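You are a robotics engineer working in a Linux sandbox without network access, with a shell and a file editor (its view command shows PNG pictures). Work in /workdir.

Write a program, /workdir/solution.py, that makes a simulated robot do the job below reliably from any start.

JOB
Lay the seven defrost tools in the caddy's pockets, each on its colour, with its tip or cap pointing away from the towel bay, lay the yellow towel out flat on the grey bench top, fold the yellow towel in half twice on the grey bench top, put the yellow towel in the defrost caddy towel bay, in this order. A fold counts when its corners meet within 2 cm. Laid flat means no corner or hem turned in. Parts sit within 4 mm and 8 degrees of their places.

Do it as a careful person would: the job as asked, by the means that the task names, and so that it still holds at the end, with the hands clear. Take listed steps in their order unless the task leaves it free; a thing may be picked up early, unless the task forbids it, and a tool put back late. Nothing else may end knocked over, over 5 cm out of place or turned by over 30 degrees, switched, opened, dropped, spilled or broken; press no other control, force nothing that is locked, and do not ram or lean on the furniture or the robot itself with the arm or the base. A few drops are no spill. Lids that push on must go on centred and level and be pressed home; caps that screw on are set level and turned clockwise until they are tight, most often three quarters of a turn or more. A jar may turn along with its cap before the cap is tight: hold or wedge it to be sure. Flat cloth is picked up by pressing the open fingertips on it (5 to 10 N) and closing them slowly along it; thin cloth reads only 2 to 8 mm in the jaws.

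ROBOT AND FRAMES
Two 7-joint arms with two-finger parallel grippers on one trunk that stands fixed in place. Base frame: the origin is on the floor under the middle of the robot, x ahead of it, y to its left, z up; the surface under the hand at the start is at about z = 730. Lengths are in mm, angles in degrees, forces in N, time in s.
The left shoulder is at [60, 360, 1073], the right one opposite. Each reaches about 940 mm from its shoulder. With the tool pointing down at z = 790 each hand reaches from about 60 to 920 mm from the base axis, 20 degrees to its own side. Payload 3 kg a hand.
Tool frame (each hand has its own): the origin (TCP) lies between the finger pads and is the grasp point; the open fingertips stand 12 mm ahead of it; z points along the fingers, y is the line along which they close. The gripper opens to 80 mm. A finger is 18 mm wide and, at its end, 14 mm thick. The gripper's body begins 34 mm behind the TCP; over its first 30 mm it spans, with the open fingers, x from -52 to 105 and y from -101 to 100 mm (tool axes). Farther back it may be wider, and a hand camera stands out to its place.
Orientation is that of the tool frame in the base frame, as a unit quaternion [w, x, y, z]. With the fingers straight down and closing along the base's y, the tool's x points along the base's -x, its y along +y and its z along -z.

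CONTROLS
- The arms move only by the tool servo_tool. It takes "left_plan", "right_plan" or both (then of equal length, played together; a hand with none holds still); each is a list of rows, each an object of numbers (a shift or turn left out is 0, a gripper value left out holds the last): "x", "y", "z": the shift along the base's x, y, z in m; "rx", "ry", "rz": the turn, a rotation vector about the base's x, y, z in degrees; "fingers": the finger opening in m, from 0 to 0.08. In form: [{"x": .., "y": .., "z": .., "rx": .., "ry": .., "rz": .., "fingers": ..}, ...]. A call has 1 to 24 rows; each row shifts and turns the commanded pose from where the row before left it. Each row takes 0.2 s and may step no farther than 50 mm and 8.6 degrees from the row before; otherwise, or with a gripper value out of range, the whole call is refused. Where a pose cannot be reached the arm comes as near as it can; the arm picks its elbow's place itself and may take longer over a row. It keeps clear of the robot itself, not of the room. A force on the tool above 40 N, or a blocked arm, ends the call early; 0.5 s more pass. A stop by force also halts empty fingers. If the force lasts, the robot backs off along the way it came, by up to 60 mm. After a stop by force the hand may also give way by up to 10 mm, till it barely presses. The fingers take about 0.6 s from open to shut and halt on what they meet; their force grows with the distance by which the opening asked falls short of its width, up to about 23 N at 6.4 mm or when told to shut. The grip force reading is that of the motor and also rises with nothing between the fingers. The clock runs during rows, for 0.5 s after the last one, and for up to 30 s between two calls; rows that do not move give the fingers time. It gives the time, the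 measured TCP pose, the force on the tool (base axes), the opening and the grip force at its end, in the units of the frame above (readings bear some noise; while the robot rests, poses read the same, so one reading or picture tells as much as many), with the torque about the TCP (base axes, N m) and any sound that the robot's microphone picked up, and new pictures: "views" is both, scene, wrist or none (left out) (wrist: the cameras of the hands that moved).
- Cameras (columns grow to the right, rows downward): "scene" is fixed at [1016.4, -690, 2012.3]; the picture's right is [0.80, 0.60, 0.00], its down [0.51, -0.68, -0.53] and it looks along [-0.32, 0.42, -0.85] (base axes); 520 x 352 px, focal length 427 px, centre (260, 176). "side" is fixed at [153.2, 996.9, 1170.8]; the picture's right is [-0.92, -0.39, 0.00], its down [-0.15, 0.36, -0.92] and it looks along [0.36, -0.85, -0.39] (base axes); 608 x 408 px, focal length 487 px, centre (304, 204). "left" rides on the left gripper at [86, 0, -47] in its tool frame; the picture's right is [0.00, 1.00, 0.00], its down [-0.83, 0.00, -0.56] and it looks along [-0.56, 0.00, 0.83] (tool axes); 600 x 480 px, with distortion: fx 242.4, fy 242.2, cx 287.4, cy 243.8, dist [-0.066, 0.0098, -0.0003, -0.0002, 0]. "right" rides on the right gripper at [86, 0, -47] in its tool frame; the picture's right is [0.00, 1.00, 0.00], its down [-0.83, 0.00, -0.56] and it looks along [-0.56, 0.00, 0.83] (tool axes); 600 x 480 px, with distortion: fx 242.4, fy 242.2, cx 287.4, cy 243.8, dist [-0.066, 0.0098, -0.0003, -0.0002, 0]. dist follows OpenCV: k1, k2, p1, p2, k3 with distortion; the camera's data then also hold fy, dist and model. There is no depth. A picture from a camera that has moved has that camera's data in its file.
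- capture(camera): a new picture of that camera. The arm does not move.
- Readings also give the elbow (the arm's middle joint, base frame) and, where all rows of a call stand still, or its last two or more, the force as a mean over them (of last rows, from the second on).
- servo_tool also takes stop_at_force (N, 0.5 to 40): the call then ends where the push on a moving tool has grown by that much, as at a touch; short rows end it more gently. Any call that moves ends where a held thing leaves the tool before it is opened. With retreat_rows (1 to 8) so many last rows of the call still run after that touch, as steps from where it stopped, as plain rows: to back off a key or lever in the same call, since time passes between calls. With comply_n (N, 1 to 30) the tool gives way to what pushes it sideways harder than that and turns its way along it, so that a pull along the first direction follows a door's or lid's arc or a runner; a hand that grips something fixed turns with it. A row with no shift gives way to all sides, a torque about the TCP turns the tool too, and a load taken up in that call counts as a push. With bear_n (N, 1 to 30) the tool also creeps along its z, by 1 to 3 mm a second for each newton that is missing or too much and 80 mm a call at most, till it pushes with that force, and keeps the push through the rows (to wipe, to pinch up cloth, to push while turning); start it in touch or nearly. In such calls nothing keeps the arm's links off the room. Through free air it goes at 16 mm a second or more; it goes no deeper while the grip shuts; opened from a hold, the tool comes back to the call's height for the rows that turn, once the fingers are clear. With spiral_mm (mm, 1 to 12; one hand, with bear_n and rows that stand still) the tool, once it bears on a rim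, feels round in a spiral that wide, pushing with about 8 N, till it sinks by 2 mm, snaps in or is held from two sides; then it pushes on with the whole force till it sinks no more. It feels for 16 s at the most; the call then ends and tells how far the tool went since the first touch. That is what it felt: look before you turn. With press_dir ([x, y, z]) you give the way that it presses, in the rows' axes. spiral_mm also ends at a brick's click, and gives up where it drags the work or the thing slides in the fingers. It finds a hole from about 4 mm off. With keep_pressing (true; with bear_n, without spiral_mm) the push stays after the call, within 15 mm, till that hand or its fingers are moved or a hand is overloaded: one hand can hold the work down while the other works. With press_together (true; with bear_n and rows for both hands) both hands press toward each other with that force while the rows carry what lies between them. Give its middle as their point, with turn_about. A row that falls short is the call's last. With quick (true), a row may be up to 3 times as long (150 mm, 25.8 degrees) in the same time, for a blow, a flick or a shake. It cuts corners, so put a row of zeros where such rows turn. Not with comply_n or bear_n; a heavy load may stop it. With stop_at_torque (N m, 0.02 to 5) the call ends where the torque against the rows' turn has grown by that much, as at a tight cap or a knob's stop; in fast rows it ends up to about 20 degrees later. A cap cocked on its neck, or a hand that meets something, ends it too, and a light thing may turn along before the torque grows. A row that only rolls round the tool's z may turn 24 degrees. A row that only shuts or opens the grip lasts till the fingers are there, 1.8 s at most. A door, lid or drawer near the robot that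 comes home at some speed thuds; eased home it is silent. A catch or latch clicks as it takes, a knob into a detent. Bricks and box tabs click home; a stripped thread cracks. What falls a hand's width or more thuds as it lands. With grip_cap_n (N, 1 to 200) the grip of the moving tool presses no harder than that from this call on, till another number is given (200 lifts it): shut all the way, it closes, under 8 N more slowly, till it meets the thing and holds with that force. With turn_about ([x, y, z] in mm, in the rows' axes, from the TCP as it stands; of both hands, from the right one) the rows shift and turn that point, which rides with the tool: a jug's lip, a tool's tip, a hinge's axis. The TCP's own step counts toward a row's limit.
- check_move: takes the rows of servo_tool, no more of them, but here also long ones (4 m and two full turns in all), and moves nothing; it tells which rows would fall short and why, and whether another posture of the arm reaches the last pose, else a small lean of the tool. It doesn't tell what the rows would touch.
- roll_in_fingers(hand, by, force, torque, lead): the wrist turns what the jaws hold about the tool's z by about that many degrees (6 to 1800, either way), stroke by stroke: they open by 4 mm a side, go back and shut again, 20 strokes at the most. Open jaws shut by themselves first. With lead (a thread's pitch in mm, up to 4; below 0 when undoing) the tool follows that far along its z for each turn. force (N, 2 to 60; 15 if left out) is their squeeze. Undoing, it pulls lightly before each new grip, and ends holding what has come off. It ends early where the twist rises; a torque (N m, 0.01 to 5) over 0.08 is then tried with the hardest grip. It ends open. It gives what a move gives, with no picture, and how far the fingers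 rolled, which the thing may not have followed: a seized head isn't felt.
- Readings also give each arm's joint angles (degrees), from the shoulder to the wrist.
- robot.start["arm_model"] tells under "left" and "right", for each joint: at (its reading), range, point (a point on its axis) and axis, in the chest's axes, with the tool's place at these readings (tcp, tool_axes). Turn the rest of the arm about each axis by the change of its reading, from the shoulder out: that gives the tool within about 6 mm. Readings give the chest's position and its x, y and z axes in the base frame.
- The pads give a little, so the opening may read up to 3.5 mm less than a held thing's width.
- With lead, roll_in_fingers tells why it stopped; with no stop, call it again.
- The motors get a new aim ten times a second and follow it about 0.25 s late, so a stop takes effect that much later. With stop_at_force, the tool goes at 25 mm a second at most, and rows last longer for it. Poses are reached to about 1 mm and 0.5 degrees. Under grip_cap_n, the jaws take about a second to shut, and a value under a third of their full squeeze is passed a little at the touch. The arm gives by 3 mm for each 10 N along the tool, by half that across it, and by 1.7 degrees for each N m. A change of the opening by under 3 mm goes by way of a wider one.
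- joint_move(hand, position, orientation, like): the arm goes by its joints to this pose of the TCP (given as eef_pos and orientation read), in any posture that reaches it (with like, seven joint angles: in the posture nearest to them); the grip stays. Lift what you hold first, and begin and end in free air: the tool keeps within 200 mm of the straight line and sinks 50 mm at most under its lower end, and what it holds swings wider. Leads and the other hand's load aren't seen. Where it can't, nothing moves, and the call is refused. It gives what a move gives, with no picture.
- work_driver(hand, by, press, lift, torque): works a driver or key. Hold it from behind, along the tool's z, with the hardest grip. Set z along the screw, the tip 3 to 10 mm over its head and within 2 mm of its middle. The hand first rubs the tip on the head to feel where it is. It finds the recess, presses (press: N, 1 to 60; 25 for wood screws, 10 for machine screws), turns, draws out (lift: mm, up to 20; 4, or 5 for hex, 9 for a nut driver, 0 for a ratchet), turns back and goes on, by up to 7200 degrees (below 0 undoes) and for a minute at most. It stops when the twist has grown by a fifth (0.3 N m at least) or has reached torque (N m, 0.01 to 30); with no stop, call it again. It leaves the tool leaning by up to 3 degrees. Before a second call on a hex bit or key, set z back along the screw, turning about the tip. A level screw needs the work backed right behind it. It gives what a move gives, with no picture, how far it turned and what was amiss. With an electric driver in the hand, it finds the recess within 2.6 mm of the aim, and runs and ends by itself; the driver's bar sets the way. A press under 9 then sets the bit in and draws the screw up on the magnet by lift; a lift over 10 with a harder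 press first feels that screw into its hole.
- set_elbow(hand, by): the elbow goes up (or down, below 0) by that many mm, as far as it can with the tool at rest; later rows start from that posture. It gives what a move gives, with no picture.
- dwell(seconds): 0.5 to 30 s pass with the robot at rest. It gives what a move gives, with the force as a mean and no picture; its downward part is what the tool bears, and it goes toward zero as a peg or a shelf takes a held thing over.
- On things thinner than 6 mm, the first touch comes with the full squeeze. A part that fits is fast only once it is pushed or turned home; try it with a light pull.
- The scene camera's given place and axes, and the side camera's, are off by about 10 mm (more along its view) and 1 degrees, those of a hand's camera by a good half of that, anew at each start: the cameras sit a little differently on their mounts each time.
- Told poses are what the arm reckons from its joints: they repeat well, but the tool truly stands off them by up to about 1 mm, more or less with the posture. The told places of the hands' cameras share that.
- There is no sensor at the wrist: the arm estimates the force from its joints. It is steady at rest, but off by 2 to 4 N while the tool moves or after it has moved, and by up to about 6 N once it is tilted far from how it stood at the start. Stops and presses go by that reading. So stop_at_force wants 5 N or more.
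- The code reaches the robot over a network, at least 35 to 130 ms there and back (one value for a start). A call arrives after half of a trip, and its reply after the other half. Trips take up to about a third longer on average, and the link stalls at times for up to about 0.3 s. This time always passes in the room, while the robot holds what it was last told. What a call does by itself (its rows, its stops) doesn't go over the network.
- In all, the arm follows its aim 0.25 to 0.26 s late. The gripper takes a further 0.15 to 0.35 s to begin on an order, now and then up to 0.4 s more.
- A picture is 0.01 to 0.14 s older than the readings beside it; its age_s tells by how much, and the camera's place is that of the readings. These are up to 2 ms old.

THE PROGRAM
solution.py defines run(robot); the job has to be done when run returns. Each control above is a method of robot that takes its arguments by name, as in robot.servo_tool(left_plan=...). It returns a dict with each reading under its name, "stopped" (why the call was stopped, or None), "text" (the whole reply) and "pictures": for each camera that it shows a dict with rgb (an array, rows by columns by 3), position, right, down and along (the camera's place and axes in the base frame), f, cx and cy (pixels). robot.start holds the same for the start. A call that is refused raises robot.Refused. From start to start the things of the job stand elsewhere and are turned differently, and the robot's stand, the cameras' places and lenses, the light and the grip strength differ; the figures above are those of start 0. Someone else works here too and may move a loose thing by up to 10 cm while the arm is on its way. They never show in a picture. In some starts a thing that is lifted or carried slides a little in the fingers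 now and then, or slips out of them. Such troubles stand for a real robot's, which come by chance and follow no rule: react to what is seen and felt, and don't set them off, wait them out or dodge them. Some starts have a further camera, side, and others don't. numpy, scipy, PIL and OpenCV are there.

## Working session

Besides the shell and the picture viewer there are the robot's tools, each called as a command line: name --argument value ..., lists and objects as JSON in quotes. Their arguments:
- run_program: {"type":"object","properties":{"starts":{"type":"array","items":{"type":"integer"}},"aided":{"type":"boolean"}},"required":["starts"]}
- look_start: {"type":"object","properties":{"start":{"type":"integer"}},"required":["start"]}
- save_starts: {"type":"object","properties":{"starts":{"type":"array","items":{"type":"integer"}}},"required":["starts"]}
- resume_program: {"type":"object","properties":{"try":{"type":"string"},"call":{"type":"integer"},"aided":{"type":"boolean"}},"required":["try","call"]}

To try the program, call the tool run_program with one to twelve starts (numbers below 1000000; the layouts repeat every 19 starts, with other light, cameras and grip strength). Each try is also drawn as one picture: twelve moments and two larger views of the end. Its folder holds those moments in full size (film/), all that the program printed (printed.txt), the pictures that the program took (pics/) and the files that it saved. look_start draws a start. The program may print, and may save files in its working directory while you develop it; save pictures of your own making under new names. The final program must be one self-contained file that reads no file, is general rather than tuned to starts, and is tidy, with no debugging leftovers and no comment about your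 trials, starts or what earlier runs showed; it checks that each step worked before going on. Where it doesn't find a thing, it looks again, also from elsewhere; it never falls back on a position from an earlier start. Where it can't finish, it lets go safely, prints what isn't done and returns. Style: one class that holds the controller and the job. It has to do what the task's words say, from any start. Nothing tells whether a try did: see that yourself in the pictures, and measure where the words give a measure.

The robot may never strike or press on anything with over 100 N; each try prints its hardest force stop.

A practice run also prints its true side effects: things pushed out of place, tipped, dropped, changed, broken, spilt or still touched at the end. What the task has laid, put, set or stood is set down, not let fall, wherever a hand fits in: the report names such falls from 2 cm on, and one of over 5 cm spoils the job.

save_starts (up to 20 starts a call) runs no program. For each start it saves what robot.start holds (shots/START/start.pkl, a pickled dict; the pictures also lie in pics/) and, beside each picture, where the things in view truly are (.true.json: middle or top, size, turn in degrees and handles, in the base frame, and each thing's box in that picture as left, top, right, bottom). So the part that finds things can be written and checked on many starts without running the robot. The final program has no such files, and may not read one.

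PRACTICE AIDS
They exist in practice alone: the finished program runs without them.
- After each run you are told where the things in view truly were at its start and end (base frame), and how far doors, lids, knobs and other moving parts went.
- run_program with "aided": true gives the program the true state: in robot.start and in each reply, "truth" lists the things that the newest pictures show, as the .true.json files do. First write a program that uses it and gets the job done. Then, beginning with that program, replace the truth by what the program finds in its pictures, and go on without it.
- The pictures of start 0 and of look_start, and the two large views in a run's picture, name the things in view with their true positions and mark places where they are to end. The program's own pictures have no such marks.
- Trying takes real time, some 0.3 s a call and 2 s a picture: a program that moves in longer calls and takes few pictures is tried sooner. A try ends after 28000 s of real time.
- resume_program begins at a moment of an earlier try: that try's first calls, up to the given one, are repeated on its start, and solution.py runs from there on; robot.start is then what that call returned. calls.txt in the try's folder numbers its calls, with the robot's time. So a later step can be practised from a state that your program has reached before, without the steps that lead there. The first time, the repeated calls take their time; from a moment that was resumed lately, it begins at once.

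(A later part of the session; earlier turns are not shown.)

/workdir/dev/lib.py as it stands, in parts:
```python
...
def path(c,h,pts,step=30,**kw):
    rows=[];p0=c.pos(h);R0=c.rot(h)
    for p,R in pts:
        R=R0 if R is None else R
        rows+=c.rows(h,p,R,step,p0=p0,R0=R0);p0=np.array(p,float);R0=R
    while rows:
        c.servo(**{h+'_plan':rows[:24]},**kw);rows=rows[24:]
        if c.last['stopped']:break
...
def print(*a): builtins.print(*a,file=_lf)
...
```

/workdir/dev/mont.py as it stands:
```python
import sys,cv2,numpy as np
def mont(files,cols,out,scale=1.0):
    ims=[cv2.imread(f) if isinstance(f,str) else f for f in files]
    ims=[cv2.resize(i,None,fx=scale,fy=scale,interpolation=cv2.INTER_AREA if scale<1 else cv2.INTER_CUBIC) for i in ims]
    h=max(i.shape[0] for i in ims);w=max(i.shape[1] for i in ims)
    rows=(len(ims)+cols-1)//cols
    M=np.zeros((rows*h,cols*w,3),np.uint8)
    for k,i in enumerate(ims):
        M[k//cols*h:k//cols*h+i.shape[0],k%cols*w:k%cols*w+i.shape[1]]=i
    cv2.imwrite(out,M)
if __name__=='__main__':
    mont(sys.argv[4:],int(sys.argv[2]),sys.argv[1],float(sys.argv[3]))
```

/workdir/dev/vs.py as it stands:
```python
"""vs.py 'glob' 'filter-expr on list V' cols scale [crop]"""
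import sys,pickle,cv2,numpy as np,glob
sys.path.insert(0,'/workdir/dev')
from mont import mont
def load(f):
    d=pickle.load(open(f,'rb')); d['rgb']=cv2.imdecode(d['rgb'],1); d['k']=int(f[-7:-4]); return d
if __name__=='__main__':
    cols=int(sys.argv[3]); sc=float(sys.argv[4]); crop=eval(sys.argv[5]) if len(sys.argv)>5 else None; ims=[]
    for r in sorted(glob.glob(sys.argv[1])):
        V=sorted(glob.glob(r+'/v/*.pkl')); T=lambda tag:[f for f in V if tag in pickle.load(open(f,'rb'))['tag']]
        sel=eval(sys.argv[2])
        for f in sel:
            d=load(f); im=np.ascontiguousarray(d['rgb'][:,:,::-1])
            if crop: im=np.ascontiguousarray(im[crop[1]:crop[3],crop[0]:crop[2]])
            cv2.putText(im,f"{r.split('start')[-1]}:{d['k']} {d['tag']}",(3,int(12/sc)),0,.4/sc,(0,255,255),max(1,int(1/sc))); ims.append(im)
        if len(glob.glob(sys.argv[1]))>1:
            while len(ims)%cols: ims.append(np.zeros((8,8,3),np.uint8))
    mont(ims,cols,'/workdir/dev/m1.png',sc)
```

run_program --starts '[0,3,7,9]' --aided true

```text
start 0: the program ran to its end; ended at 686 s after 301 calls; force stops 10, the hardest at 40 N; side effects: none; picture: runs/010_start0/film.png
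truly, at the start (base frame, mm): frost scraper middle [599.0, 486.0, 748.0], turned -26.0 degrees; seal brush middle [326.0, 402.0, 739.0], turned 167.0 degrees; de-icer spray middle [448.0, 415.0, 749.0], turned 0.0 degrees; drain bung middle [346.0, 532.0, 741.0], turned 14.0 degrees; door wedge middle [517.0, 375.0, 750.0], turned 163.0 degrees; probe thermometer middle [678.0, 415.0, 748.0], turned 0.0 degrees; seal wax stick middle [502.0, 492.0, 748.0], turned 165.0 degrees; yellow towel middle [744.0, -425.0, 758.0], its own corners [[692.0, -334.0, 736.0], [745.0, -450.0, 733.0], [787.0, -548.0, 733.0], [691.0, -367.0, 760.0]], 19% lying open; grey bench top top [725.0, -275.0, 730.0], turned -90.0 degrees; defrost caddy towel bay top [463.0, 170.0, 734.0], turned -90.0 degrees; defrost caddy middle [535.0, 170.0, 742.0], turned -90.0 degrees; tool board middle [535.0, 415.0, 734.0], turned -90.0 degrees
truly, at the end (base frame, mm): frost scraper middle [599.0, 486.0, 748.0], turned -26.0 degrees; seal brush middle [326.0, 402.0, 739.0], turned 167.0 degrees; de-icer spray middle [448.0, 415.0, 749.0], turned 0.0 degrees; drain bung middle [346.0, 532.0, 741.0], turned 14.0 degrees; door wedge middle [517.0, 375.0, 750.0], turned 163.0 degrees; probe thermometer middle [678.0, 415.0, 748.0], turned 0.0 degrees; seal wax stick middle [502.0, 492.0, 748.0], turned 165.0 degrees; yellow towel middle [528.0, -144.0, 739.0], its own corners [[632.0, -7.0, 743.0], [599.0, -385.0, 741.0], [557.0, -123.0, 733.0], [350.0, 26.0, 741.0]], 50% lying open; grey bench top top [725.0, -275.0, 730.0], turned -90.0 degrees; defrost caddy towel bay top [463.0, 170.0, 734.0], turned -90.0 degrees; tool board middle [535.0, 415.0, 734.0], turned -90.0 degrees; defrost caddy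 middle [535.0, 170.0, 742.0], turned -90.0 degrees
File "/workdir/dev/harness.py", line 47, in guard
    try: f()
         ~^^
  File "solution.py", line 7, in f
    j.true_caddy(); j.park('left'); j.lay_flat((680.,-380.)); j.say('FLAT')
                                    ~~~~~~~~~~^^^^^^^^^^^^^^
  File "/workdir/dev/job.py", line 548, in lay_flat
    raise Trouble("the towel could not be laid flat")
job.Trouble: the towel could not be laid flat

start 3: the program ran to its end; ended at 734 s after 324 calls; force stops 11, the hardest at 40 N; side effects: none; picture: runs/010_start3/film.png
truly, at the start (base frame, mm): frost scraper middle [665.0, 415.0, 748.0], turned 0.0 degrees; seal brush middle [488.0, 460.0, 753.0], turned -112.0 degrees; de-icer spray middle [583.0, 536.0, 745.0], turned 7.0 degrees; drain bung middle [745.0, 564.0, 741.0], turned -163.0 degrees; door wedge middle [684.0, 539.0, 742.0], turned -11.0 degrees; probe thermometer middle [778.0, 415.0, 748.0], turned 0.0 degrees; seal wax stick middle [565.0, 396.0, 748.0], turned -84.0 degrees; yellow towel middle [786.0, -356.0, 759.0], its own corners [[733.0, -265.0, 736.0], [789.0, -380.0, 733.0], [832.0, -476.0, 733.0], [734.0, -309.0, 770.0]], 20% lying open; grey bench top top [825.0, -275.0, 730.0], turned -90.0 degrees; defrost caddy towel bay top [563.0, 170.0, 734.0], turned -90.0 degrees; tool board middle [635.0, 415.0, 734.0], turned -90.0 degrees; defrost caddy middle [635.0, 170.0, 742.0], turned -90.0 degrees
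truly, at the end (base frame, mm): frost scraper middle [665.0, 415.0, 748.0], turned 0.0 degrees; seal brush middle [488.0, 460.0, 753.0], turned -112.0 degrees; de-icer spray middle [583.0, 536.0, 745.0], turned 7.0 degrees; drain bung middle [745.0, 564.0, 741.0], turned -163.0 degrees; door wedge middle [684.0, 539.0, 742.0], turned -11.0 degrees; probe thermometer middle [778.0, 415.0, 748.0], turned 0.0 degrees; seal wax stick middle [565.0, 396.0, 748.0], turned -84.0 degrees; yellow towel middle [510.0, -243.0, 738.0], its own corners [[618.0, -319.0, 733.0], [441.0, -5.0, 741.0], [649.0, -166.0, 736.0], [437.0, -483.0, 738.0]], 55% lying open; grey bench top top [825.0, -275.0, 730.0], turned -90.0 degrees; defrost caddy towel bay top [563.0, 170.0, 734.0], turned -90.0 degrees; tool board middle [635.0, 415.0, 734.0], turned -90.0 degrees
File "/workdir/dev/harness.py", line 47, in guard
    try: f()
         ~^^
  File "solution.py", line 7, in f
    j.true_caddy(); j.park('left'); j.lay_flat((680.,-380.)); j.say('FLAT')
                                    ~~~~~~~~~~^^^^^^^^^^^^^^
  File "/workdir/dev/job.py", line 548, in lay_flat
    raise Trouble("the towel could not be laid flat")
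job.Trouble: the towel could not be laid flat

start 7: the program ran to its end; ended at 316 s after 165 calls; force stops 1, the hardest at 40 N; side effects: none; picture: runs/010_start7/film.png
truly, at the start (base frame, mm): frost scraper middle [521.0, 335.0, 748.0], turned -177.0 degrees; seal brush middle [393.0, 513.0, 745.0], turned -85.0 degrees; de-icer spray middle [594.0, 539.0, 741.0], turned -47.0 degrees; drain bung middle [289.0, 369.0, 745.0], turned 106.0 degrees; door wedge middle [336.0, 295.0, 750.0], turned -117.0 degrees; probe thermometer middle [628.0, 365.0, 748.0], turned 0.0 degrees; seal wax stick middle [404.0, 361.0, 748.0], turned -105.0 degrees; yellow towel middle [686.0, -401.0, 758.0], its own corners [[587.0, -367.0, 736.0], [700.0, -411.0, 733.0], [789.0, -485.0, 733.0], [613.0, -383.0, 753.0]], 21% lying open; grey bench top top [675.0, -325.0, 730.0], turned -90.0 degrees; defrost caddy towel bay top [413.0, 120.0, 734.0], turned -90.0 degrees; defrost caddy middle [485.0, 120.0, 742.0], turned -90.0 degrees; tool board middle [485.0, 365.0, 734.0], turned -90.0 degrees; leaflet middle [833.0, 93.0, 863.0], turned -101.0 degrees
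truly, at the end (base frame, mm): frost scraper middle [521.0, 335.0, 748.0], turned -177.0 degrees; seal brush middle [393.0, 513.0, 745.0], turned -85.0 degrees; de-icer spray middle [594.0, 539.0, 741.0], turned -47.0 degrees; drain bung middle [289.0, 369.0, 745.0], turned 106.0 degrees; door wedge middle [336.0, 295.0, 750.0], turned -117.0 degrees; probe thermometer middle [628.0, 365.0, 748.0], turned 0.0 degrees; seal wax stick middle [404.0, 361.0, 748.0], turned -105.0 degrees; yellow towel middle [354.0, -309.0, 737.0], its own corners [[468.0, -388.0, 733.0], [299.0, -59.0, 733.0], [520.0, -245.0, 733.0], [291.0, -548.0, 733.0]], 58% lying open; grey bench top top [675.0, -325.0, 730.0], turned -90.0 degrees; defrost caddy towel bay top [413.0, 120.0, 734.0], turned -90.0 degrees; tool board middle [485.0, 365.0, 734.0], turned -90.0 degrees
File "/workdir/dev/harness.py", line 47, in guard
    try: f()
         ~^^
  File "solution.py", line 7, in f
    j.true_caddy(); j.park('left'); j.lay_flat((680.,-380.)); j.say('FLAT')
                                    ~~~~~~~~~~^^^^^^^^^^^^^^
  File "/workdir/dev/job.py", line 548, in lay_flat
    raise Trouble("the towel could not be laid flat")
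job.Trouble: the towel could not be laid flat

start 9: the program ran to its end; ended at 852 s after 354 calls; force stops 9, the hardest at 40 N; side effects: none; picture: runs/010_start9/film.png
truly, at the start (base frame, mm): frost scraper middle [613.0, 471.0, 748.0], turned -3.0 degrees; seal brush middle [580.0, 626.0, 745.0], turned 118.0 degrees; de-icer spray middle [445.0, 479.0, 749.0], turned -35.0 degrees; drain bung middle [443.0, 604.0, 741.0], turned 157.0 degrees; door wedge middle [679.0, 449.0, 750.0], turned -138.0 degrees; probe thermometer middle [742.0, 433.0, 748.0], turned 169.0 degrees; seal wax stick middle [701.0, 593.0, 740.0], turned -108.0 degrees; yellow towel middle [806.0, -319.0, 758.0], its own corners [[748.0, -231.0, 736.0], [811.0, -344.0, 733.0], [863.0, -434.0, 733.0], [748.0, -268.0, 758.0]], 19% lying open; grey bench top top [775.0, -225.0, 730.0], turned -90.0 degrees; defrost caddy towel bay top [513.0, 220.0, 734.0], turned -90.0 degrees; defrost caddy middle [585.0, 220.0, 742.0], turned -90.0 degrees; tool board middle [583.0, 472.0, 734.0], turned -93.0 degrees
truly, at the end (base frame, mm): frost scraper middle [613.0, 471.0, 748.0], turned -3.0 degrees; seal brush middle [580.0, 626.0, 745.0], turned 118.0 degrees; de-icer spray middle [445.0, 479.0, 749.0], turned -35.0 degrees; drain bung middle [443.0, 604.0, 741.0], turned 157.0 degrees; door wedge middle [679.0, 449.0, 750.0], turned -138.0 degrees; probe thermometer middle [742.0, 433.0, 748.0], turned 169.0 degrees; seal wax stick middle [701.0, 593.0, 740.0], turned -108.0 degrees; yellow towel middle [575.0, -194.0, 738.0], its own corners [[576.0, 2.0, 733.0], [514.0, -352.0, 735.0], [626.0, -418.0, 738.0], [511.0, -188.0, 744.0]], 50% lying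 open; grey bench top top [775.0, -225.0, 730.0], turned -90.0 degrees; defrost caddy towel bay top [513.0, 220.0, 734.0], turned -90.0 degrees; defrost caddy middle [585.0, 220.0, 742.0], turned -90.0 degrees; tool board middle [583.0, 472.0, 734.0], turned -93.0 degrees; leaflet middle [939.0, 256.0, 863.0], turned -76.0 degrees
File "/workdir/dev/harness.py", line 47, in guard
    try: f()
         ~^^
  File "solution.py", line 7, in f
    j.true_caddy(); j.park('left'); j.lay_flat((680.,-380.)); j.say('FLAT')
                                    ~~~~~~~~~~^^^^^^^^^^^^^^
  File "/workdir/dev/job.py", line 548, in lay_flat
    raise Trouble("the towel could not be laid flat")
job.Trouble: the towel could not be laid flat
```

```bash
cd /workdir; head -60 runs/010_start0/log.txt | cut -c1-230; python3 dev/vs.py 'runs/010_start0' "V[:24]" 6 .5 "(0,0,600,400)"
```

```text
[1 c3 t0 r7] towel area 0.19 [242.2 140. ] fault 46 [([670, -481], 112, ''), ([756, -551], 103, ''), ([784, -546], 94, ''), ([810, -491], 68, ''), ([814, -466], 94, 'S'), ([778, -304], 81, 'S'), ([691, -334], 77, 'S')]
      truth ([[692, -334, 736], [745, -450, 733], [787, -548, 733], [691, -367, 760]], 0.19)
[1 c3 t0 r7] DRAW [ 778.2 -304.2]
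[1 c9 t20 r56]   pinch True [('right', array([ 774.8, -333.8,  757.6]), 84, 6.6, 8.9)]
[2 c17 t0 r125] towel area 0.39 [420.8 202.3] fault 96 [([415, -411], 75, ''), ([599, -408], 90, ''), ([522, 8], 59, ''), ([453, -85], 119, '')]
      truth ([[466, -146, 733], [421, -390, 736], [588, -404, 747], [494, -93, 737]], 0.39)
[2 c17 t0 r125] DRAW [ 415.2 -411.2]
   STOP 23 stopped in row 1 (right hand): the force on the tool passed its limit at 40 N (the readings are from after the
[2 c24 t52 r144]   pinch True [('right', array([ 439.2, -391.9,  756.4]), 39, 10.8, 23.1)]
[3 c32 t0 r202] towel area 0.40 [430.4 168.9] fault 118 [([489, -393], 96, 'S'), ([593, -422], 78, ''), ([548, 2], 102, 'S'), ([505, -1], 90, 'S'), ([425, -196], 88, 'S')]
      truth ([[564, -389, 752], [520, -20, 733], [427, -198, 734], [617, -407, 736]], 0.4)
[3 c32 t0 r202] SPREAD [array([505.7,  -1. ]), array([ 489.5, -393.5])] (354.0, 280.0, np.False_, (-45.0, 45.0))
[3 c40 t90 r242]   pinch True [('left', array([529.2, -19.3, 759.7]), -38, 4.2, 22.8), ('right', array([ 506.6, -369.1,  758.8]), 55, 3.8, 22.7)]
[4 c47 t0 r289] towel area 0.44 [417.6 222. ] fault 159 [([335, -396], 89, 'S'), ([562, -413], 78, 'S'), ([380, -9], 124, ''), ([328, -5], 81, '')]
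      truth ([[406, -386, 740], [342, -18, 733], [413, -183, 733], [560, -407, 733]], 0.44)
[4 c47 t0 r289] SPREAD [array([328.5,  -5.5]), array([ 335.3, -396.5])] (347.0, 280.0, np.False_, (-45.0, 45.0))
[4 c55 t130 r334]   pinch True [('left', array([350.5, -25.8, 757.1]), -43, 6.6, 5.6), ('right', array([ 360.6, -379.7,  759.6]), 35, 8.4, 11.5)]
[5 c62 t0 r399] towel area 0.43 [423.5 217.6] fault 155 [([323, -396], 65, ''), ([541, -429], 86, 'S'), ([343, 0], 79, '')]
      truth ([[408, -386, 739], [355, -15, 733], [425, -180, 733], [542, -423, 733]], 0.43)
[5 c62 t0 r399] SPREAD [array([343.3,   0.3]), array([ 541.7, -429.5])] (436.0, 250.0, False, (-90.0, 90.0))
   STOP 71 stopped in row 3 (right hand): the held thing left the tool; the commanded pose is now the measured one
[5 c71 t170 r456]   pinch False [('left', array([360.4, -24. , 755. ]), -53, 6.3, 19.2), ('right', array([ 523.5, -405.8,  756.9]), 128, 0.0, 18.2)]
[6 c76 t0 r471] towel area 0.44 [424.4 219.9] fault 159 [([333, -396], 85, 'S'), ([553, -426], 80, 'S'), ([352, 3], 83, '')]
      truth ([[412, -386, 739], [363, -14, 733], [425, -179, 733], [554, -422, 733]], 0.44)
[6 c76 t0 r471] SPREAD [array([352.9,   3.7]), array([ 333.3, -396.2])] (347.0, 280.0, np.False_, (-45.0, 45.0))
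[6 c85 t196 r519]   pinch True [('left', array([368.2, -21.9, 757.2]), -59, 7.3, 10.2), ('right', array([ 357. , -376.3,  758.6]), 39, 8.0, 22.4)]
[7 c92 t0 r606] towel area 0.44 [428.3 218.9] fault 159 [([327, -397], 66, ''), ([543, -431], 84, 'S'), ([346, 3], 82, '')]
      truth ([[410, -384, 739], [358, -15, 733], [426, -177, 733], [544, -426, 733]], 0.44)
[7 c92 t0 r606] SPREAD [array([347. ,   3.3]), array([ 543.3, -431.4])] (436.0, 250.0, False, (-90.0, 90.0))
[7 c100 t234 r641]   pinch True [('left', array([363.7, -21.8, 755.7]), -57, 6.3, 19.3), ('right', array([ 525.4, -406.9,  756.7]), 125, 3.5, 22.9)]
[8 c107 t0 r695] towel area 0.62 [442.7 294. ] fault 165 [([328, -488], 83, 'S'), ([573, -317], 92, 'S'), ([486, -144], 123, ''), ([336, 10], 95, 'S'), ([285, -26], 105, '')]
      truth ([[573, -315, 733], [338, 1, 742], [488, -147, 733], [335, -483, 737]], 0.61)
[8 c107 t0 r695] DRAW [ 328.9 -488.3]
[8 c113 t265 r717]   pinch True [('right', array([ 337.5, -459.3,  756.9]), 73, 4.2, 22.9)]
[9 c121 t0 r774] towel area 0.45 [479.3 169.5] fault 100 [([474, -490], 89, 'S'), ([527, -10], 61, '')]
      truth ([[564, -255, 733], [479, -481, 743], [489, -374, 739], [524, -16, 737]], 0.44)
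[9 c121 t0 r774] SPREAD [array([527.7, -10.1]), array([ 474.9, -490.6])] (436.0, 250.0, False, (-90.0, 90.0))
   STOP 129 stopped in row 1 (left hand): the force on the tool passed its limit at 40 N (the readings are from after the 
[9 c130 t301 r802]   pinch False [('left', array([530.5, -41. , 756.5]), -87, 4.9, 22.7), ('right', array([ 484.4, -462.6,  758.7]), 72, 0.0, 18.1)]
[10 c135 t0 r817] towel area 0.44 [478.1 169.6] fault 100 [([472, -490], 83, 'S'), ([531, -13], 61, '')]
      truth ([[564, -255, 733], [476, -483, 743], [489, -374, 739], [524, -19, 738]], 0.44)
[10 c135 t0 r817] SPREAD [array([531.1, -13. ]), array([ 472.4, -490.9])] (436.0, 250.0, False, (-90.0, 90.0))
   STOP 143 stopped in row 1 (left hand): the force on the tool passed its limit at 40 N (the readings are from after the 
[10 c144 t326 r845]   pinch True [('left', array([529.6, -43.3, 756.4]), -92, 4.5, 23.0), ('right', array([ 482.5, -462.6,  759. ]), 72, 4.9, 10.3)]
[11 c151 t0 r891] towel area 0.56 [494.4 244.1] fault 143 [([334, -487], 55, ''), ([573, -305], 90, 'S'), ([566, -165], 91, 'S'), ([314, 4], 47, '')]
      truth ([[563, -166, 739], [343, -480, 747], [571, -303, 733], [323, -7, 749]], 0.56)
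[11 c151 t0 r891] SPREAD [array([315.,   5.]), array([ 573.7, -305.5])] (347.0, 280.0, np.True_, (-135.0, 135.0))
while laying the towel out: the left hand did not get to its place
[12 c158 t0 r903] towel area 0.56 [495.5 244.4] fault 143 [([331, -494], 47, ''), ([573, -304], 92, 'S'), ([565, -164], 91, 'S'), ([308, 9], 39, '')]
      truth ([[563, -166, 739], [343, -480, 747], [571, -303, 733], [323, -7, 749]], 0.56)
[12 c158 t0 r903] SPREAD [array([ 566. , -164.8]), array([ 331.9, -494.1])] (347.0, 280.0, np.True_, (-135.0, 135.0))
   STOP 166 stopped in row 1 (right hand): the force on the tool passed its limit at 40 N (the readings are from after the
   STOP 167 stopped in row 1 (right hand): the force on the tool passed its limit at 40 N (the readings are from after the
[12 c167 t375 r921]   pinch True [('left', array([ 536.9, -172.1,  746.7]), -168, 23.1, 0.1), ('right', array([ 348.6, -469.2,  742.4]), 55, 38.1, 0.0)]
while laying the towel out: the towel slipped from the fingers
[13 c173 t0 r934] towel area 0.56 [487.9 240.3] fault 140 [([343, -485], 58, ''), ([577, -297], 91, 'S'), ([570, -164], 75, ''), ([326, 0], 59, '')]
      truth ([[565, -165, 740], [349, -479, 745], [574, -294, 733], [330, -5, 741]], 0.56)
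[13 c173 t0 r934] SPREAD [array([327.,   1.]), array([ 577.4, -297.1])] (347.0, 280.0, np.True_, (-135.0, 135.0))
while laying the towel out: the left hand did not get to its place
[14 c180 t0 r945] towel area 0.57 [489.2 239.9] fault 139 [([339, -492], 49, ''), ([576, -297], 91, 'S'), ([570, -164], 75, ''), ([325, 0], 58, '')]
```

View /workdir/dev/m1.png

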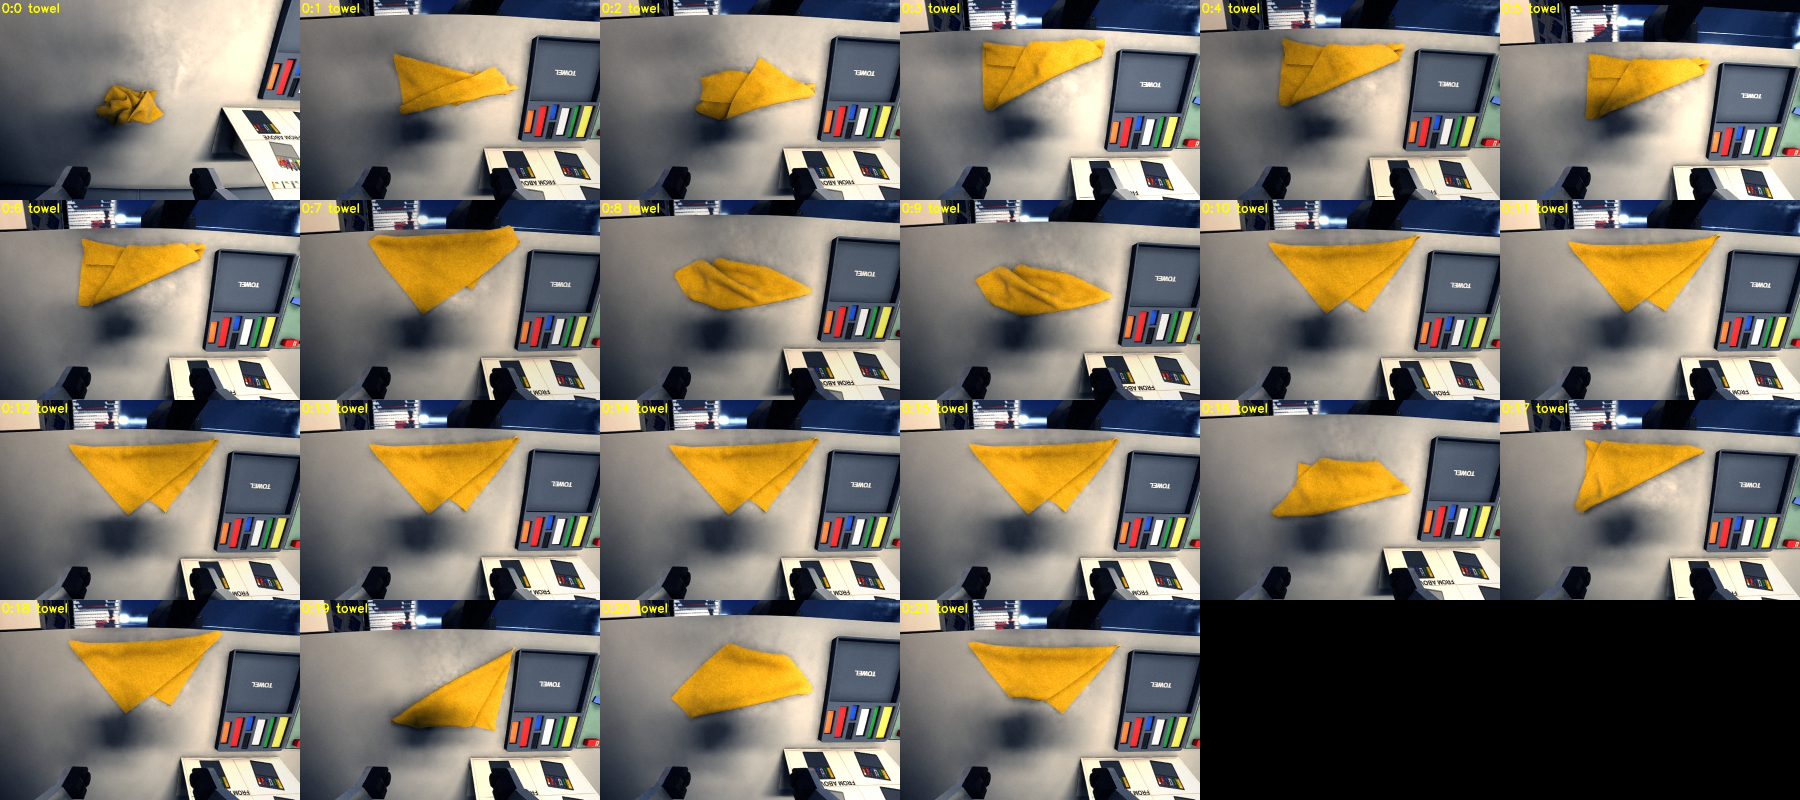

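```bash
cd /workdir; for s in 3 7 9; do echo == $s; grep -v -e truth -e 'towel area' runs/010_start$s/log.txt | sed 's/array//g; s/stopped in //; s/the force on the tool passed its limit at//; s/(the readings.*//' | cut -c1-150 | head -32; done; python3 dev/vs.py 'runs/010_start[379]' "V[:16]" 8 .4 "(30,0,570,340)"; sed -n 136,146p runs/010_start0/calls.txt | cut -c1-200
```

```text
== 3
[1 c3 t0 r6] DRAW [ 811.  -226.2]
[1 c9 t17 r39]   pinch True [('right', ([ 811.1, -256.1,  758.3]), 92, 4.5, 44.7)]
[2 c17 t0 r118] DRAW [ 683.6 -431. ]
[2 c23 t54 r149]   pinch True [('right', ([ 675. , -402.3,  755.7]), 287, 4.5, 6.9)]
[3 c31 t0 r203] SPREAD [([615.8,   2. ]), ([ 591. , -479.9])] (436.0, 250.0, False, (-90.0, 90.0))
   STOP 39 row 3 (right hand): the held thing left the tool; the commanded pose is now the measured one
[3 c39 t102 r258]   pinch False [('left', ([622.5, -26.6, 754.8]), -76, 4.5, 44.2), ('right', ([ 586.2, -450.3,  756.3]), 98, 0.0, 34.0)]
[4 c44 t0 r272] SPREAD [([625.1,   6.5]), ([ 677.4, -383.9])] (347.0, 280.0, np.True_, (-135.0, 135.0))
[4 c52 t127 r302]   pinch True [('left', ([625.9, -23.4, 755.9]), -87, 4.5, 43.8), ('right', ([ 652.5, -366.1,  759.7]), 324, 7.2, 35.4)]
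[5 c59 t0 r359] SPREAD [([717.9,  -5.5]), ([ 729.9, -390.2])] (347.0, 280.0, np.True_, (-135.0, 135.0))
   STOP 67 row 1 (left hand):  40 N 
[5 c68 t163 r395]   pinch True [('left', ([712.6, -35.3, 756.9]), -103, 3.5, 44.4), ('right', ([ 709.5, -370. ,  764.8]), 317, 7.3, 28.0)]
[6 c75 t0 r473] SPREAD [([719.8, -14.5]), ([ 730.9, -394.5])] (347.0, 280.0, np.True_, (-135.0, 135.0))
   STOP 80 row 6 (right hand): the force on the tool changed by as much as was asked; the commanded pose now l
   STOP 82 row 2 (left hand):  40 N 
[6 c83 t200 r516]   pinch True [('left', ([713.9, -45. , 756.4]), -103, 4.3, 43.9), ('right', ([ 710.8, -372.9,  764.2]), 313, 8.1, 23.9)]
[7 c90 t0 r611] DRAW [ 734.7 -386.7]
[7 c96 t232 r636]   pinch True [('right', ([ 712.6, -365.9,  760. ]), 317, 7.9, 27.9)]
[8 c104 t0 r702] DRAW [ 595.2 -356.9]
[8 c110 t265 r728]   pinch True [('right', ([ 605.1, -328.3,  758.8]), 70, 8.5, 41.6)]
[9 c118 t0 r794] DRAW [ 621.4 -426.1]
[9 c124 t297 r816]   pinch True [('right', ([ 630.2, -398.4,  757. ]), 70, 6.2, 24.6)]
[10 c132 t0 r875] SPREAD [([621.8,  19.6]), ([ 695.9, -463.9])] (436.0, 250.0, False, (-90.0, 90.0))
[10 c140 t340 r906]   pinch True [('left', ([622.7, -10.5, 756.8]), -88, 3.2, 11.8), ('right', ([ 692.7, -434.6,  757.5]), 97, 3.8, 44.3)]
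[11 c147 t0 r938] SPREAD [([ 678.2, -175.4]), ([ 447.5, -484.3])] (347.0, 280.0, np.True_, (-135.0, 135.0))
   STOP 155 row 1 (right hand):  40 N 
[11 c156 t377 r957]   pinch False [('left', ([ 648.5, -181. ,  762.6]), -172, 0.0, 32.6), ('right', ([ 457.9, -456.5,  756.4]), 70, 4.7, 27.2)]
[12 c161 t0 r972] SPREAD [([447.4,   2.3]), ([ 651.7, -326.7])] (347.0, 280.0, np.True_, (-135.0, 135.0))
   STOP 169 row 1 (left hand):  40 N 
[12 c170 t404 r1000]   pinch False [('left', ([461. , -25.1, 756.6]), -63, 3.6, 44.5), ('right', ([ 622.2, -319.1,  760.1]), 348, 0.0, 33.8)]
[13 c175 t0 r1017] SPREAD [([ 678.3, -185.1]), ([ 440. , -483.5])] (347.0, 280.0, np.True_, (-135.0, 135.0))
[13 c185 t434 r1064]   pinch False [('left', ([ 649.7, -188.6,  756. ]), -175, 0.0, 31.4), ('right', ([ 454.3, -457.8,  754.1]), 60, 4.5, 44.2)]
== 7
[1 c3 t0 r6] DRAW [ 632.  -284.3]
[1 c9 t15 r34]   pinch True [('right', ([ 647.4, -309.8,  759.2]), 121, 7.3, 19.3)]
[2 c17 t0 r114] DRAW [ 613.4 -469.1]
[2 c24 t49 r138]   pinch True [('right', ([ 596.1, -444.5,  755.3]), 304, 4.9, 28.2)]
[3 c32 t0 r198] SPREAD [([517.6, -40.5]), ([ 445.1, -520.6])] (436.0, 250.0, False, (-90.0, 90.0))
   STOP 39 row 1 (left hand):  40 N 
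[3 c40 t85 r219]   pinch True [('left', ([519.1, -70.2, 756.4]), -89, 4.6, 28.5), ('right', ([ 445.2, -490.4,  760.1]), 92, 2.8, 28.3)]
[4 c47 t0 r279] SPREAD [([ 475.4, -152.2]), ([ 350.6, -530.3])] (354.0, 280.0, np.True_, (-135.0, 135.0))
   STOP 55 row 3 (right hand): the held thing left the tool; the commanded pose is now the measured one
[4 c55 t128 r327]   pinch False [('left', ([ 451.3, -167.8,  754. ]), -146, 6.8, 12.8), ('right', ([ 343.4, -501.8,  755.1]), 286, 0.0, 21.4)]
[5 c60 t0 r341] SPREAD [([ 485.9, -154.6]), ([ 361.7, -528.5])] (354.0, 280.0, np.True_, (-135.0, 135.0))
[5 c69 t157 r380]   pinch True [('left', ([ 460.8, -169.9,  756.9]), -148, 7.9, 15.2), ('right', ([ 350.9, -500.1,  757.9]), 291, 4.3, 28.1)]
[6 c76 t0 r461] SPREAD [([590.3, -58.5]), ([ 577.5, -449.4])] (347.0, 280.0, np.True_, (-135.0, 135.0))
[6 c85 t196 r510]   pinch True [('left', ([568.2, -78.9, 756.1]), -138, 7.0, 25.3), ('right', ([ 558.2, -426.6,  757.5]), 310, 3.6, 28.6)]
[7 c92 t0 r581] SPREAD [([340.8, -29. ]), ([ 575.2, -428.9])] (436.0, 250.0, False, (-90.0, 90.0))
[7 c100 t238 r639]   pinch True [('left', ([360.7, -50.6, 756.6]), -48, 5.3, 3.7), ('right', ([ 547.7, -417.1,  758. ]), 156, 6.2, 15.7)]
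while laying the towel out: the right hand did not get to its place
while laying the towel out: the right hand did not get to its place
while laying the towel out: the right hand did not get to its place
while laying the towel out: the right hand did not get to its place
while laying the towel out: the right hand did not get to its place
while laying the towel out: the right hand did not get to its place
while laying the towel out: the right hand did not get to its place
while laying the towel out: the right hand did not get to its place
while laying the towel out: the right hand did not get to its place
while laying the towel out: the right hand did not get to its place
while laying the towel out: the right hand did not get to its place
while laying the towel out: the right hand did not get to its place
while laying the towel out: the right hand did not get to its place
while laying the towel out: the right hand did not get to its place
while laying the towel out: the right hand did not get to its place
Traceback (most recent call last):
== 9
[1 c3 t0 r7] DRAW [ 825.2 -191.2]
[1 c9 t20 r50]   pinch True [('right', ([ 827.5, -221.3,  757.4]), 94, 6.3, 8.9)]
[2 c17 t0 r127] DRAW [ 506.9 -387.8]
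[2 c24 t56 r148]   pinch True [('right', ([ 522.2, -361.5,  757. ]), 60, 3.8, 27.2)]
[3 c32 t0 r198] SPREAD [([571.,  35.]), ([ 598.7, -463.3])] (436.0, 250.0, False, (-90.0, 90.0))
[3 c41 t100 r244]   pinch True [('left', ([568.6,   4. , 755.5]), -93, 7.0, 9.1), ('right', ([ 601.4, -433.3,  755.5]), 84, 4.2, 4.0)]
[4 c48 t0 r292] SPREAD [([ 615.1, -105.5]), ([ 397. , -440.4])] (347.0, 280.0, np.True_, (-135.0, 135.0))
[4 c58 t142 r336]   pinch True [('left', ([ 585.2, -111.9,  756. ]), -167, 5.9, 7.8), ('right', ([ 413.1, -415.9,  754.1]), 57, 2.8, 26.8)]
[5 c65 t0 r394] SPREAD [([397.5,  72.2]), ([ 652.6, -339.6])] (436.0, 250.0, False, (-90.0, 90.0))
   STOP 70 row 4 (left hand): the force on the tool changed by as much as was asked; the commanded pose now li
   STOP 75 row 1 (right hand):  40 N 
[5 c76 t182 r437]   pinch False [('left', ([423.7,  54.9, 779.8]), -36, 0.0, 19.6), ('right', ([ 648. , -310.6,  755.8]), 101, 3.1, 27.0)]
[6 c81 t0 r454] SPREAD [([398.4,  73.8]), ([ 650.4, -341.9])] (436.0, 250.0, False, (-90.0, 90.0))
   STOP 86 row 4 (left hand): the force on the tool changed by as much as was asked; the commanded pose now li
[6 c92 t213 r511]   pinch True [('left', ([422.7,  55.6, 763. ]), -37, 2.8, 27.3), ('right', ([ 647.4, -312. ,  754.1]), 96, 2.8, 26.8)]
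[7 c99 t0 r575] SPREAD [([ 649.1, -130.5]), ([ 385.7, -436.3])] (347.0, 280.0, np.True_, (-135.0, 135.0))
   STOP 107 row 1 (right hand):  40 N 
[7 c108 t249 r622]   pinch True [('left', ([ 620.3, -134.4,  759.6]), -172, 5.9, 6.7), ('right', ([ 403.5, -412.7,  756.2]), 55, 2.4, 27.1)]
[8 c115 t0 r677] DRAW [ 652.9 -336.9]
   STOP 122 row 1 (right hand):  40 N 
[8 c123 t286 r698]   pinch True [('right', ([ 642.4, -308.3,  756.1]), 290, 3.1, 27.2)]
[9 c131 t0 r764] SPREAD [([577.4,  38.2]), ([ 571.7, -464.2])] (436.0, 250.0, False, (-90.0, 90.0))
[9 c139 t329 r805]   pinch True [('left', ([570.3,   9.5, 757.3]), -103, 4.5, 6.5), ('right', ([ 576.3, -434.3,  755.7]), 81, 4.9, 3.4)]
[10 c146 t0 r845] SPREAD [([ 628.7, -120.2]), ([ 392.6, -444.2])] (347.0, 280.0, np.True_, (-135.0, 135.0))
   STOP 154 row 1 (right hand):  40 N 
[10 c155 t364 r872]   pinch True [('left', ([ 600.5, -125.8,  759.2]), -171, 4.9, 26.8), ('right', ([ 409.6, -419.2,  756.2]), 56, 2.8, 27.4)]
[11 c162 t0 r912] SPREAD [([395.5,  74. ]), ([ 652. , -335.3])] (436.0, 250.0, False, (-90.0, 90.0))
   STOP 167 row 4 (left hand): the force on the tool changed by as much as was asked; the commanded pose now li
[11 c174 t411 r943]   pinch True [('left', ([419.7,  56.1, 764.7]), -37, 2.8, 27.4), ('right', ([ 645.4, -306.3,  753.8]), 104, 4.2, 3.9)]
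[12 c181 t0 r978] SPREAD [([ 639.2, -133.4]), ([ 376.8, -438.5])] (347.0, 280.0, np.True_, (-135.0, 135.0))
   STOP 189 row 1 (right hand):  40 N 
[12 c190 t448 r1012]   pinch True [('left', ([ 609.5, -138.2,  759.6]), -172, 4.5, 26.6), ('right', ([ 393.9, -413. ,  756. ]), 56, 2.8, 26.8)]
136 313.9 s servo_tool
137 317.2 s servo_tool
138 318.2 s servo_tool
139 319.2 s servo_tool
140 320.9 s servo_tool
141 322.1 s servo_tool
142 323.3 s servo_tool
143 324.7 s servo_tool
144 325.9 s servo_tool
145 329.8 s servo_tool
146 334.6 s servo_tool
```

View /workdir/dev/m1.png

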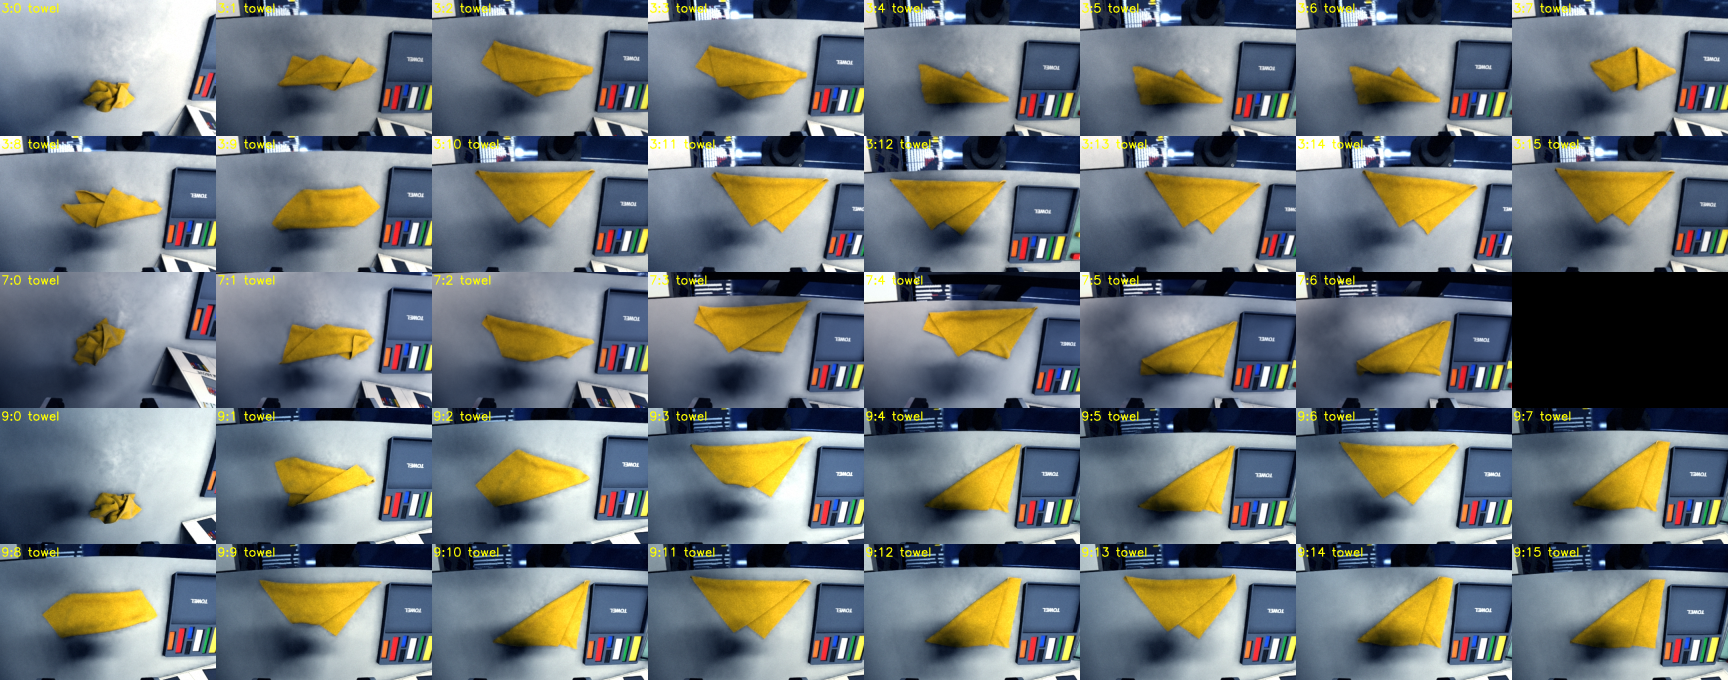

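```bash
cd /workdir; ls runs/010_start7 runs/010_start7/film; sed -n 98,112p runs/010_start7/calls.txt; python3 - <<'E'
import cv2,glob,sys
sys.path.insert(0,'dev')
from mont import mont
f=sorted(glob.glob('runs/010_start7/film/*'))
ims=[cv2.imread(x) for x in f[-5:]]
print([i.shape for i in ims])
mont(ims[1:4],3,'dev/m1.png',0.8)
E
```

```text
runs/010_start7:
calls.txt
film
film.png
log.txt
pics
printed.txt
solution.py
v

runs/010_start7/film:
00_0s.png
01_21s.png
02_39s.png
03_62s.png
04_80s.png
05_100s.png
06_127s.png
07_156s.png
08_190s.png
09_227s.png
10_271s.png
11_316s.png
98 230.7 s servo_tool
99 237.3 s servo_tool
100 238.4 s servo_tool
101 242.8 s servo_tool
102 248.8 s servo_tool
103 250.3 s servo_tool
104 252.3 s servo_tool
105 256.8 s servo_tool
106 258.1 s servo_tool
107 260.0 s servo_tool
108 260.7 s servo_tool
109 261.5 s servo_tool
110 262.7 s servo_tool
111 263.9 s servo_tool
112 264.6 s servo_tool
[(400, 640, 3), (400, 640, 3), (400, 640, 3), (400, 640, 3), (400, 640, 3)]
```

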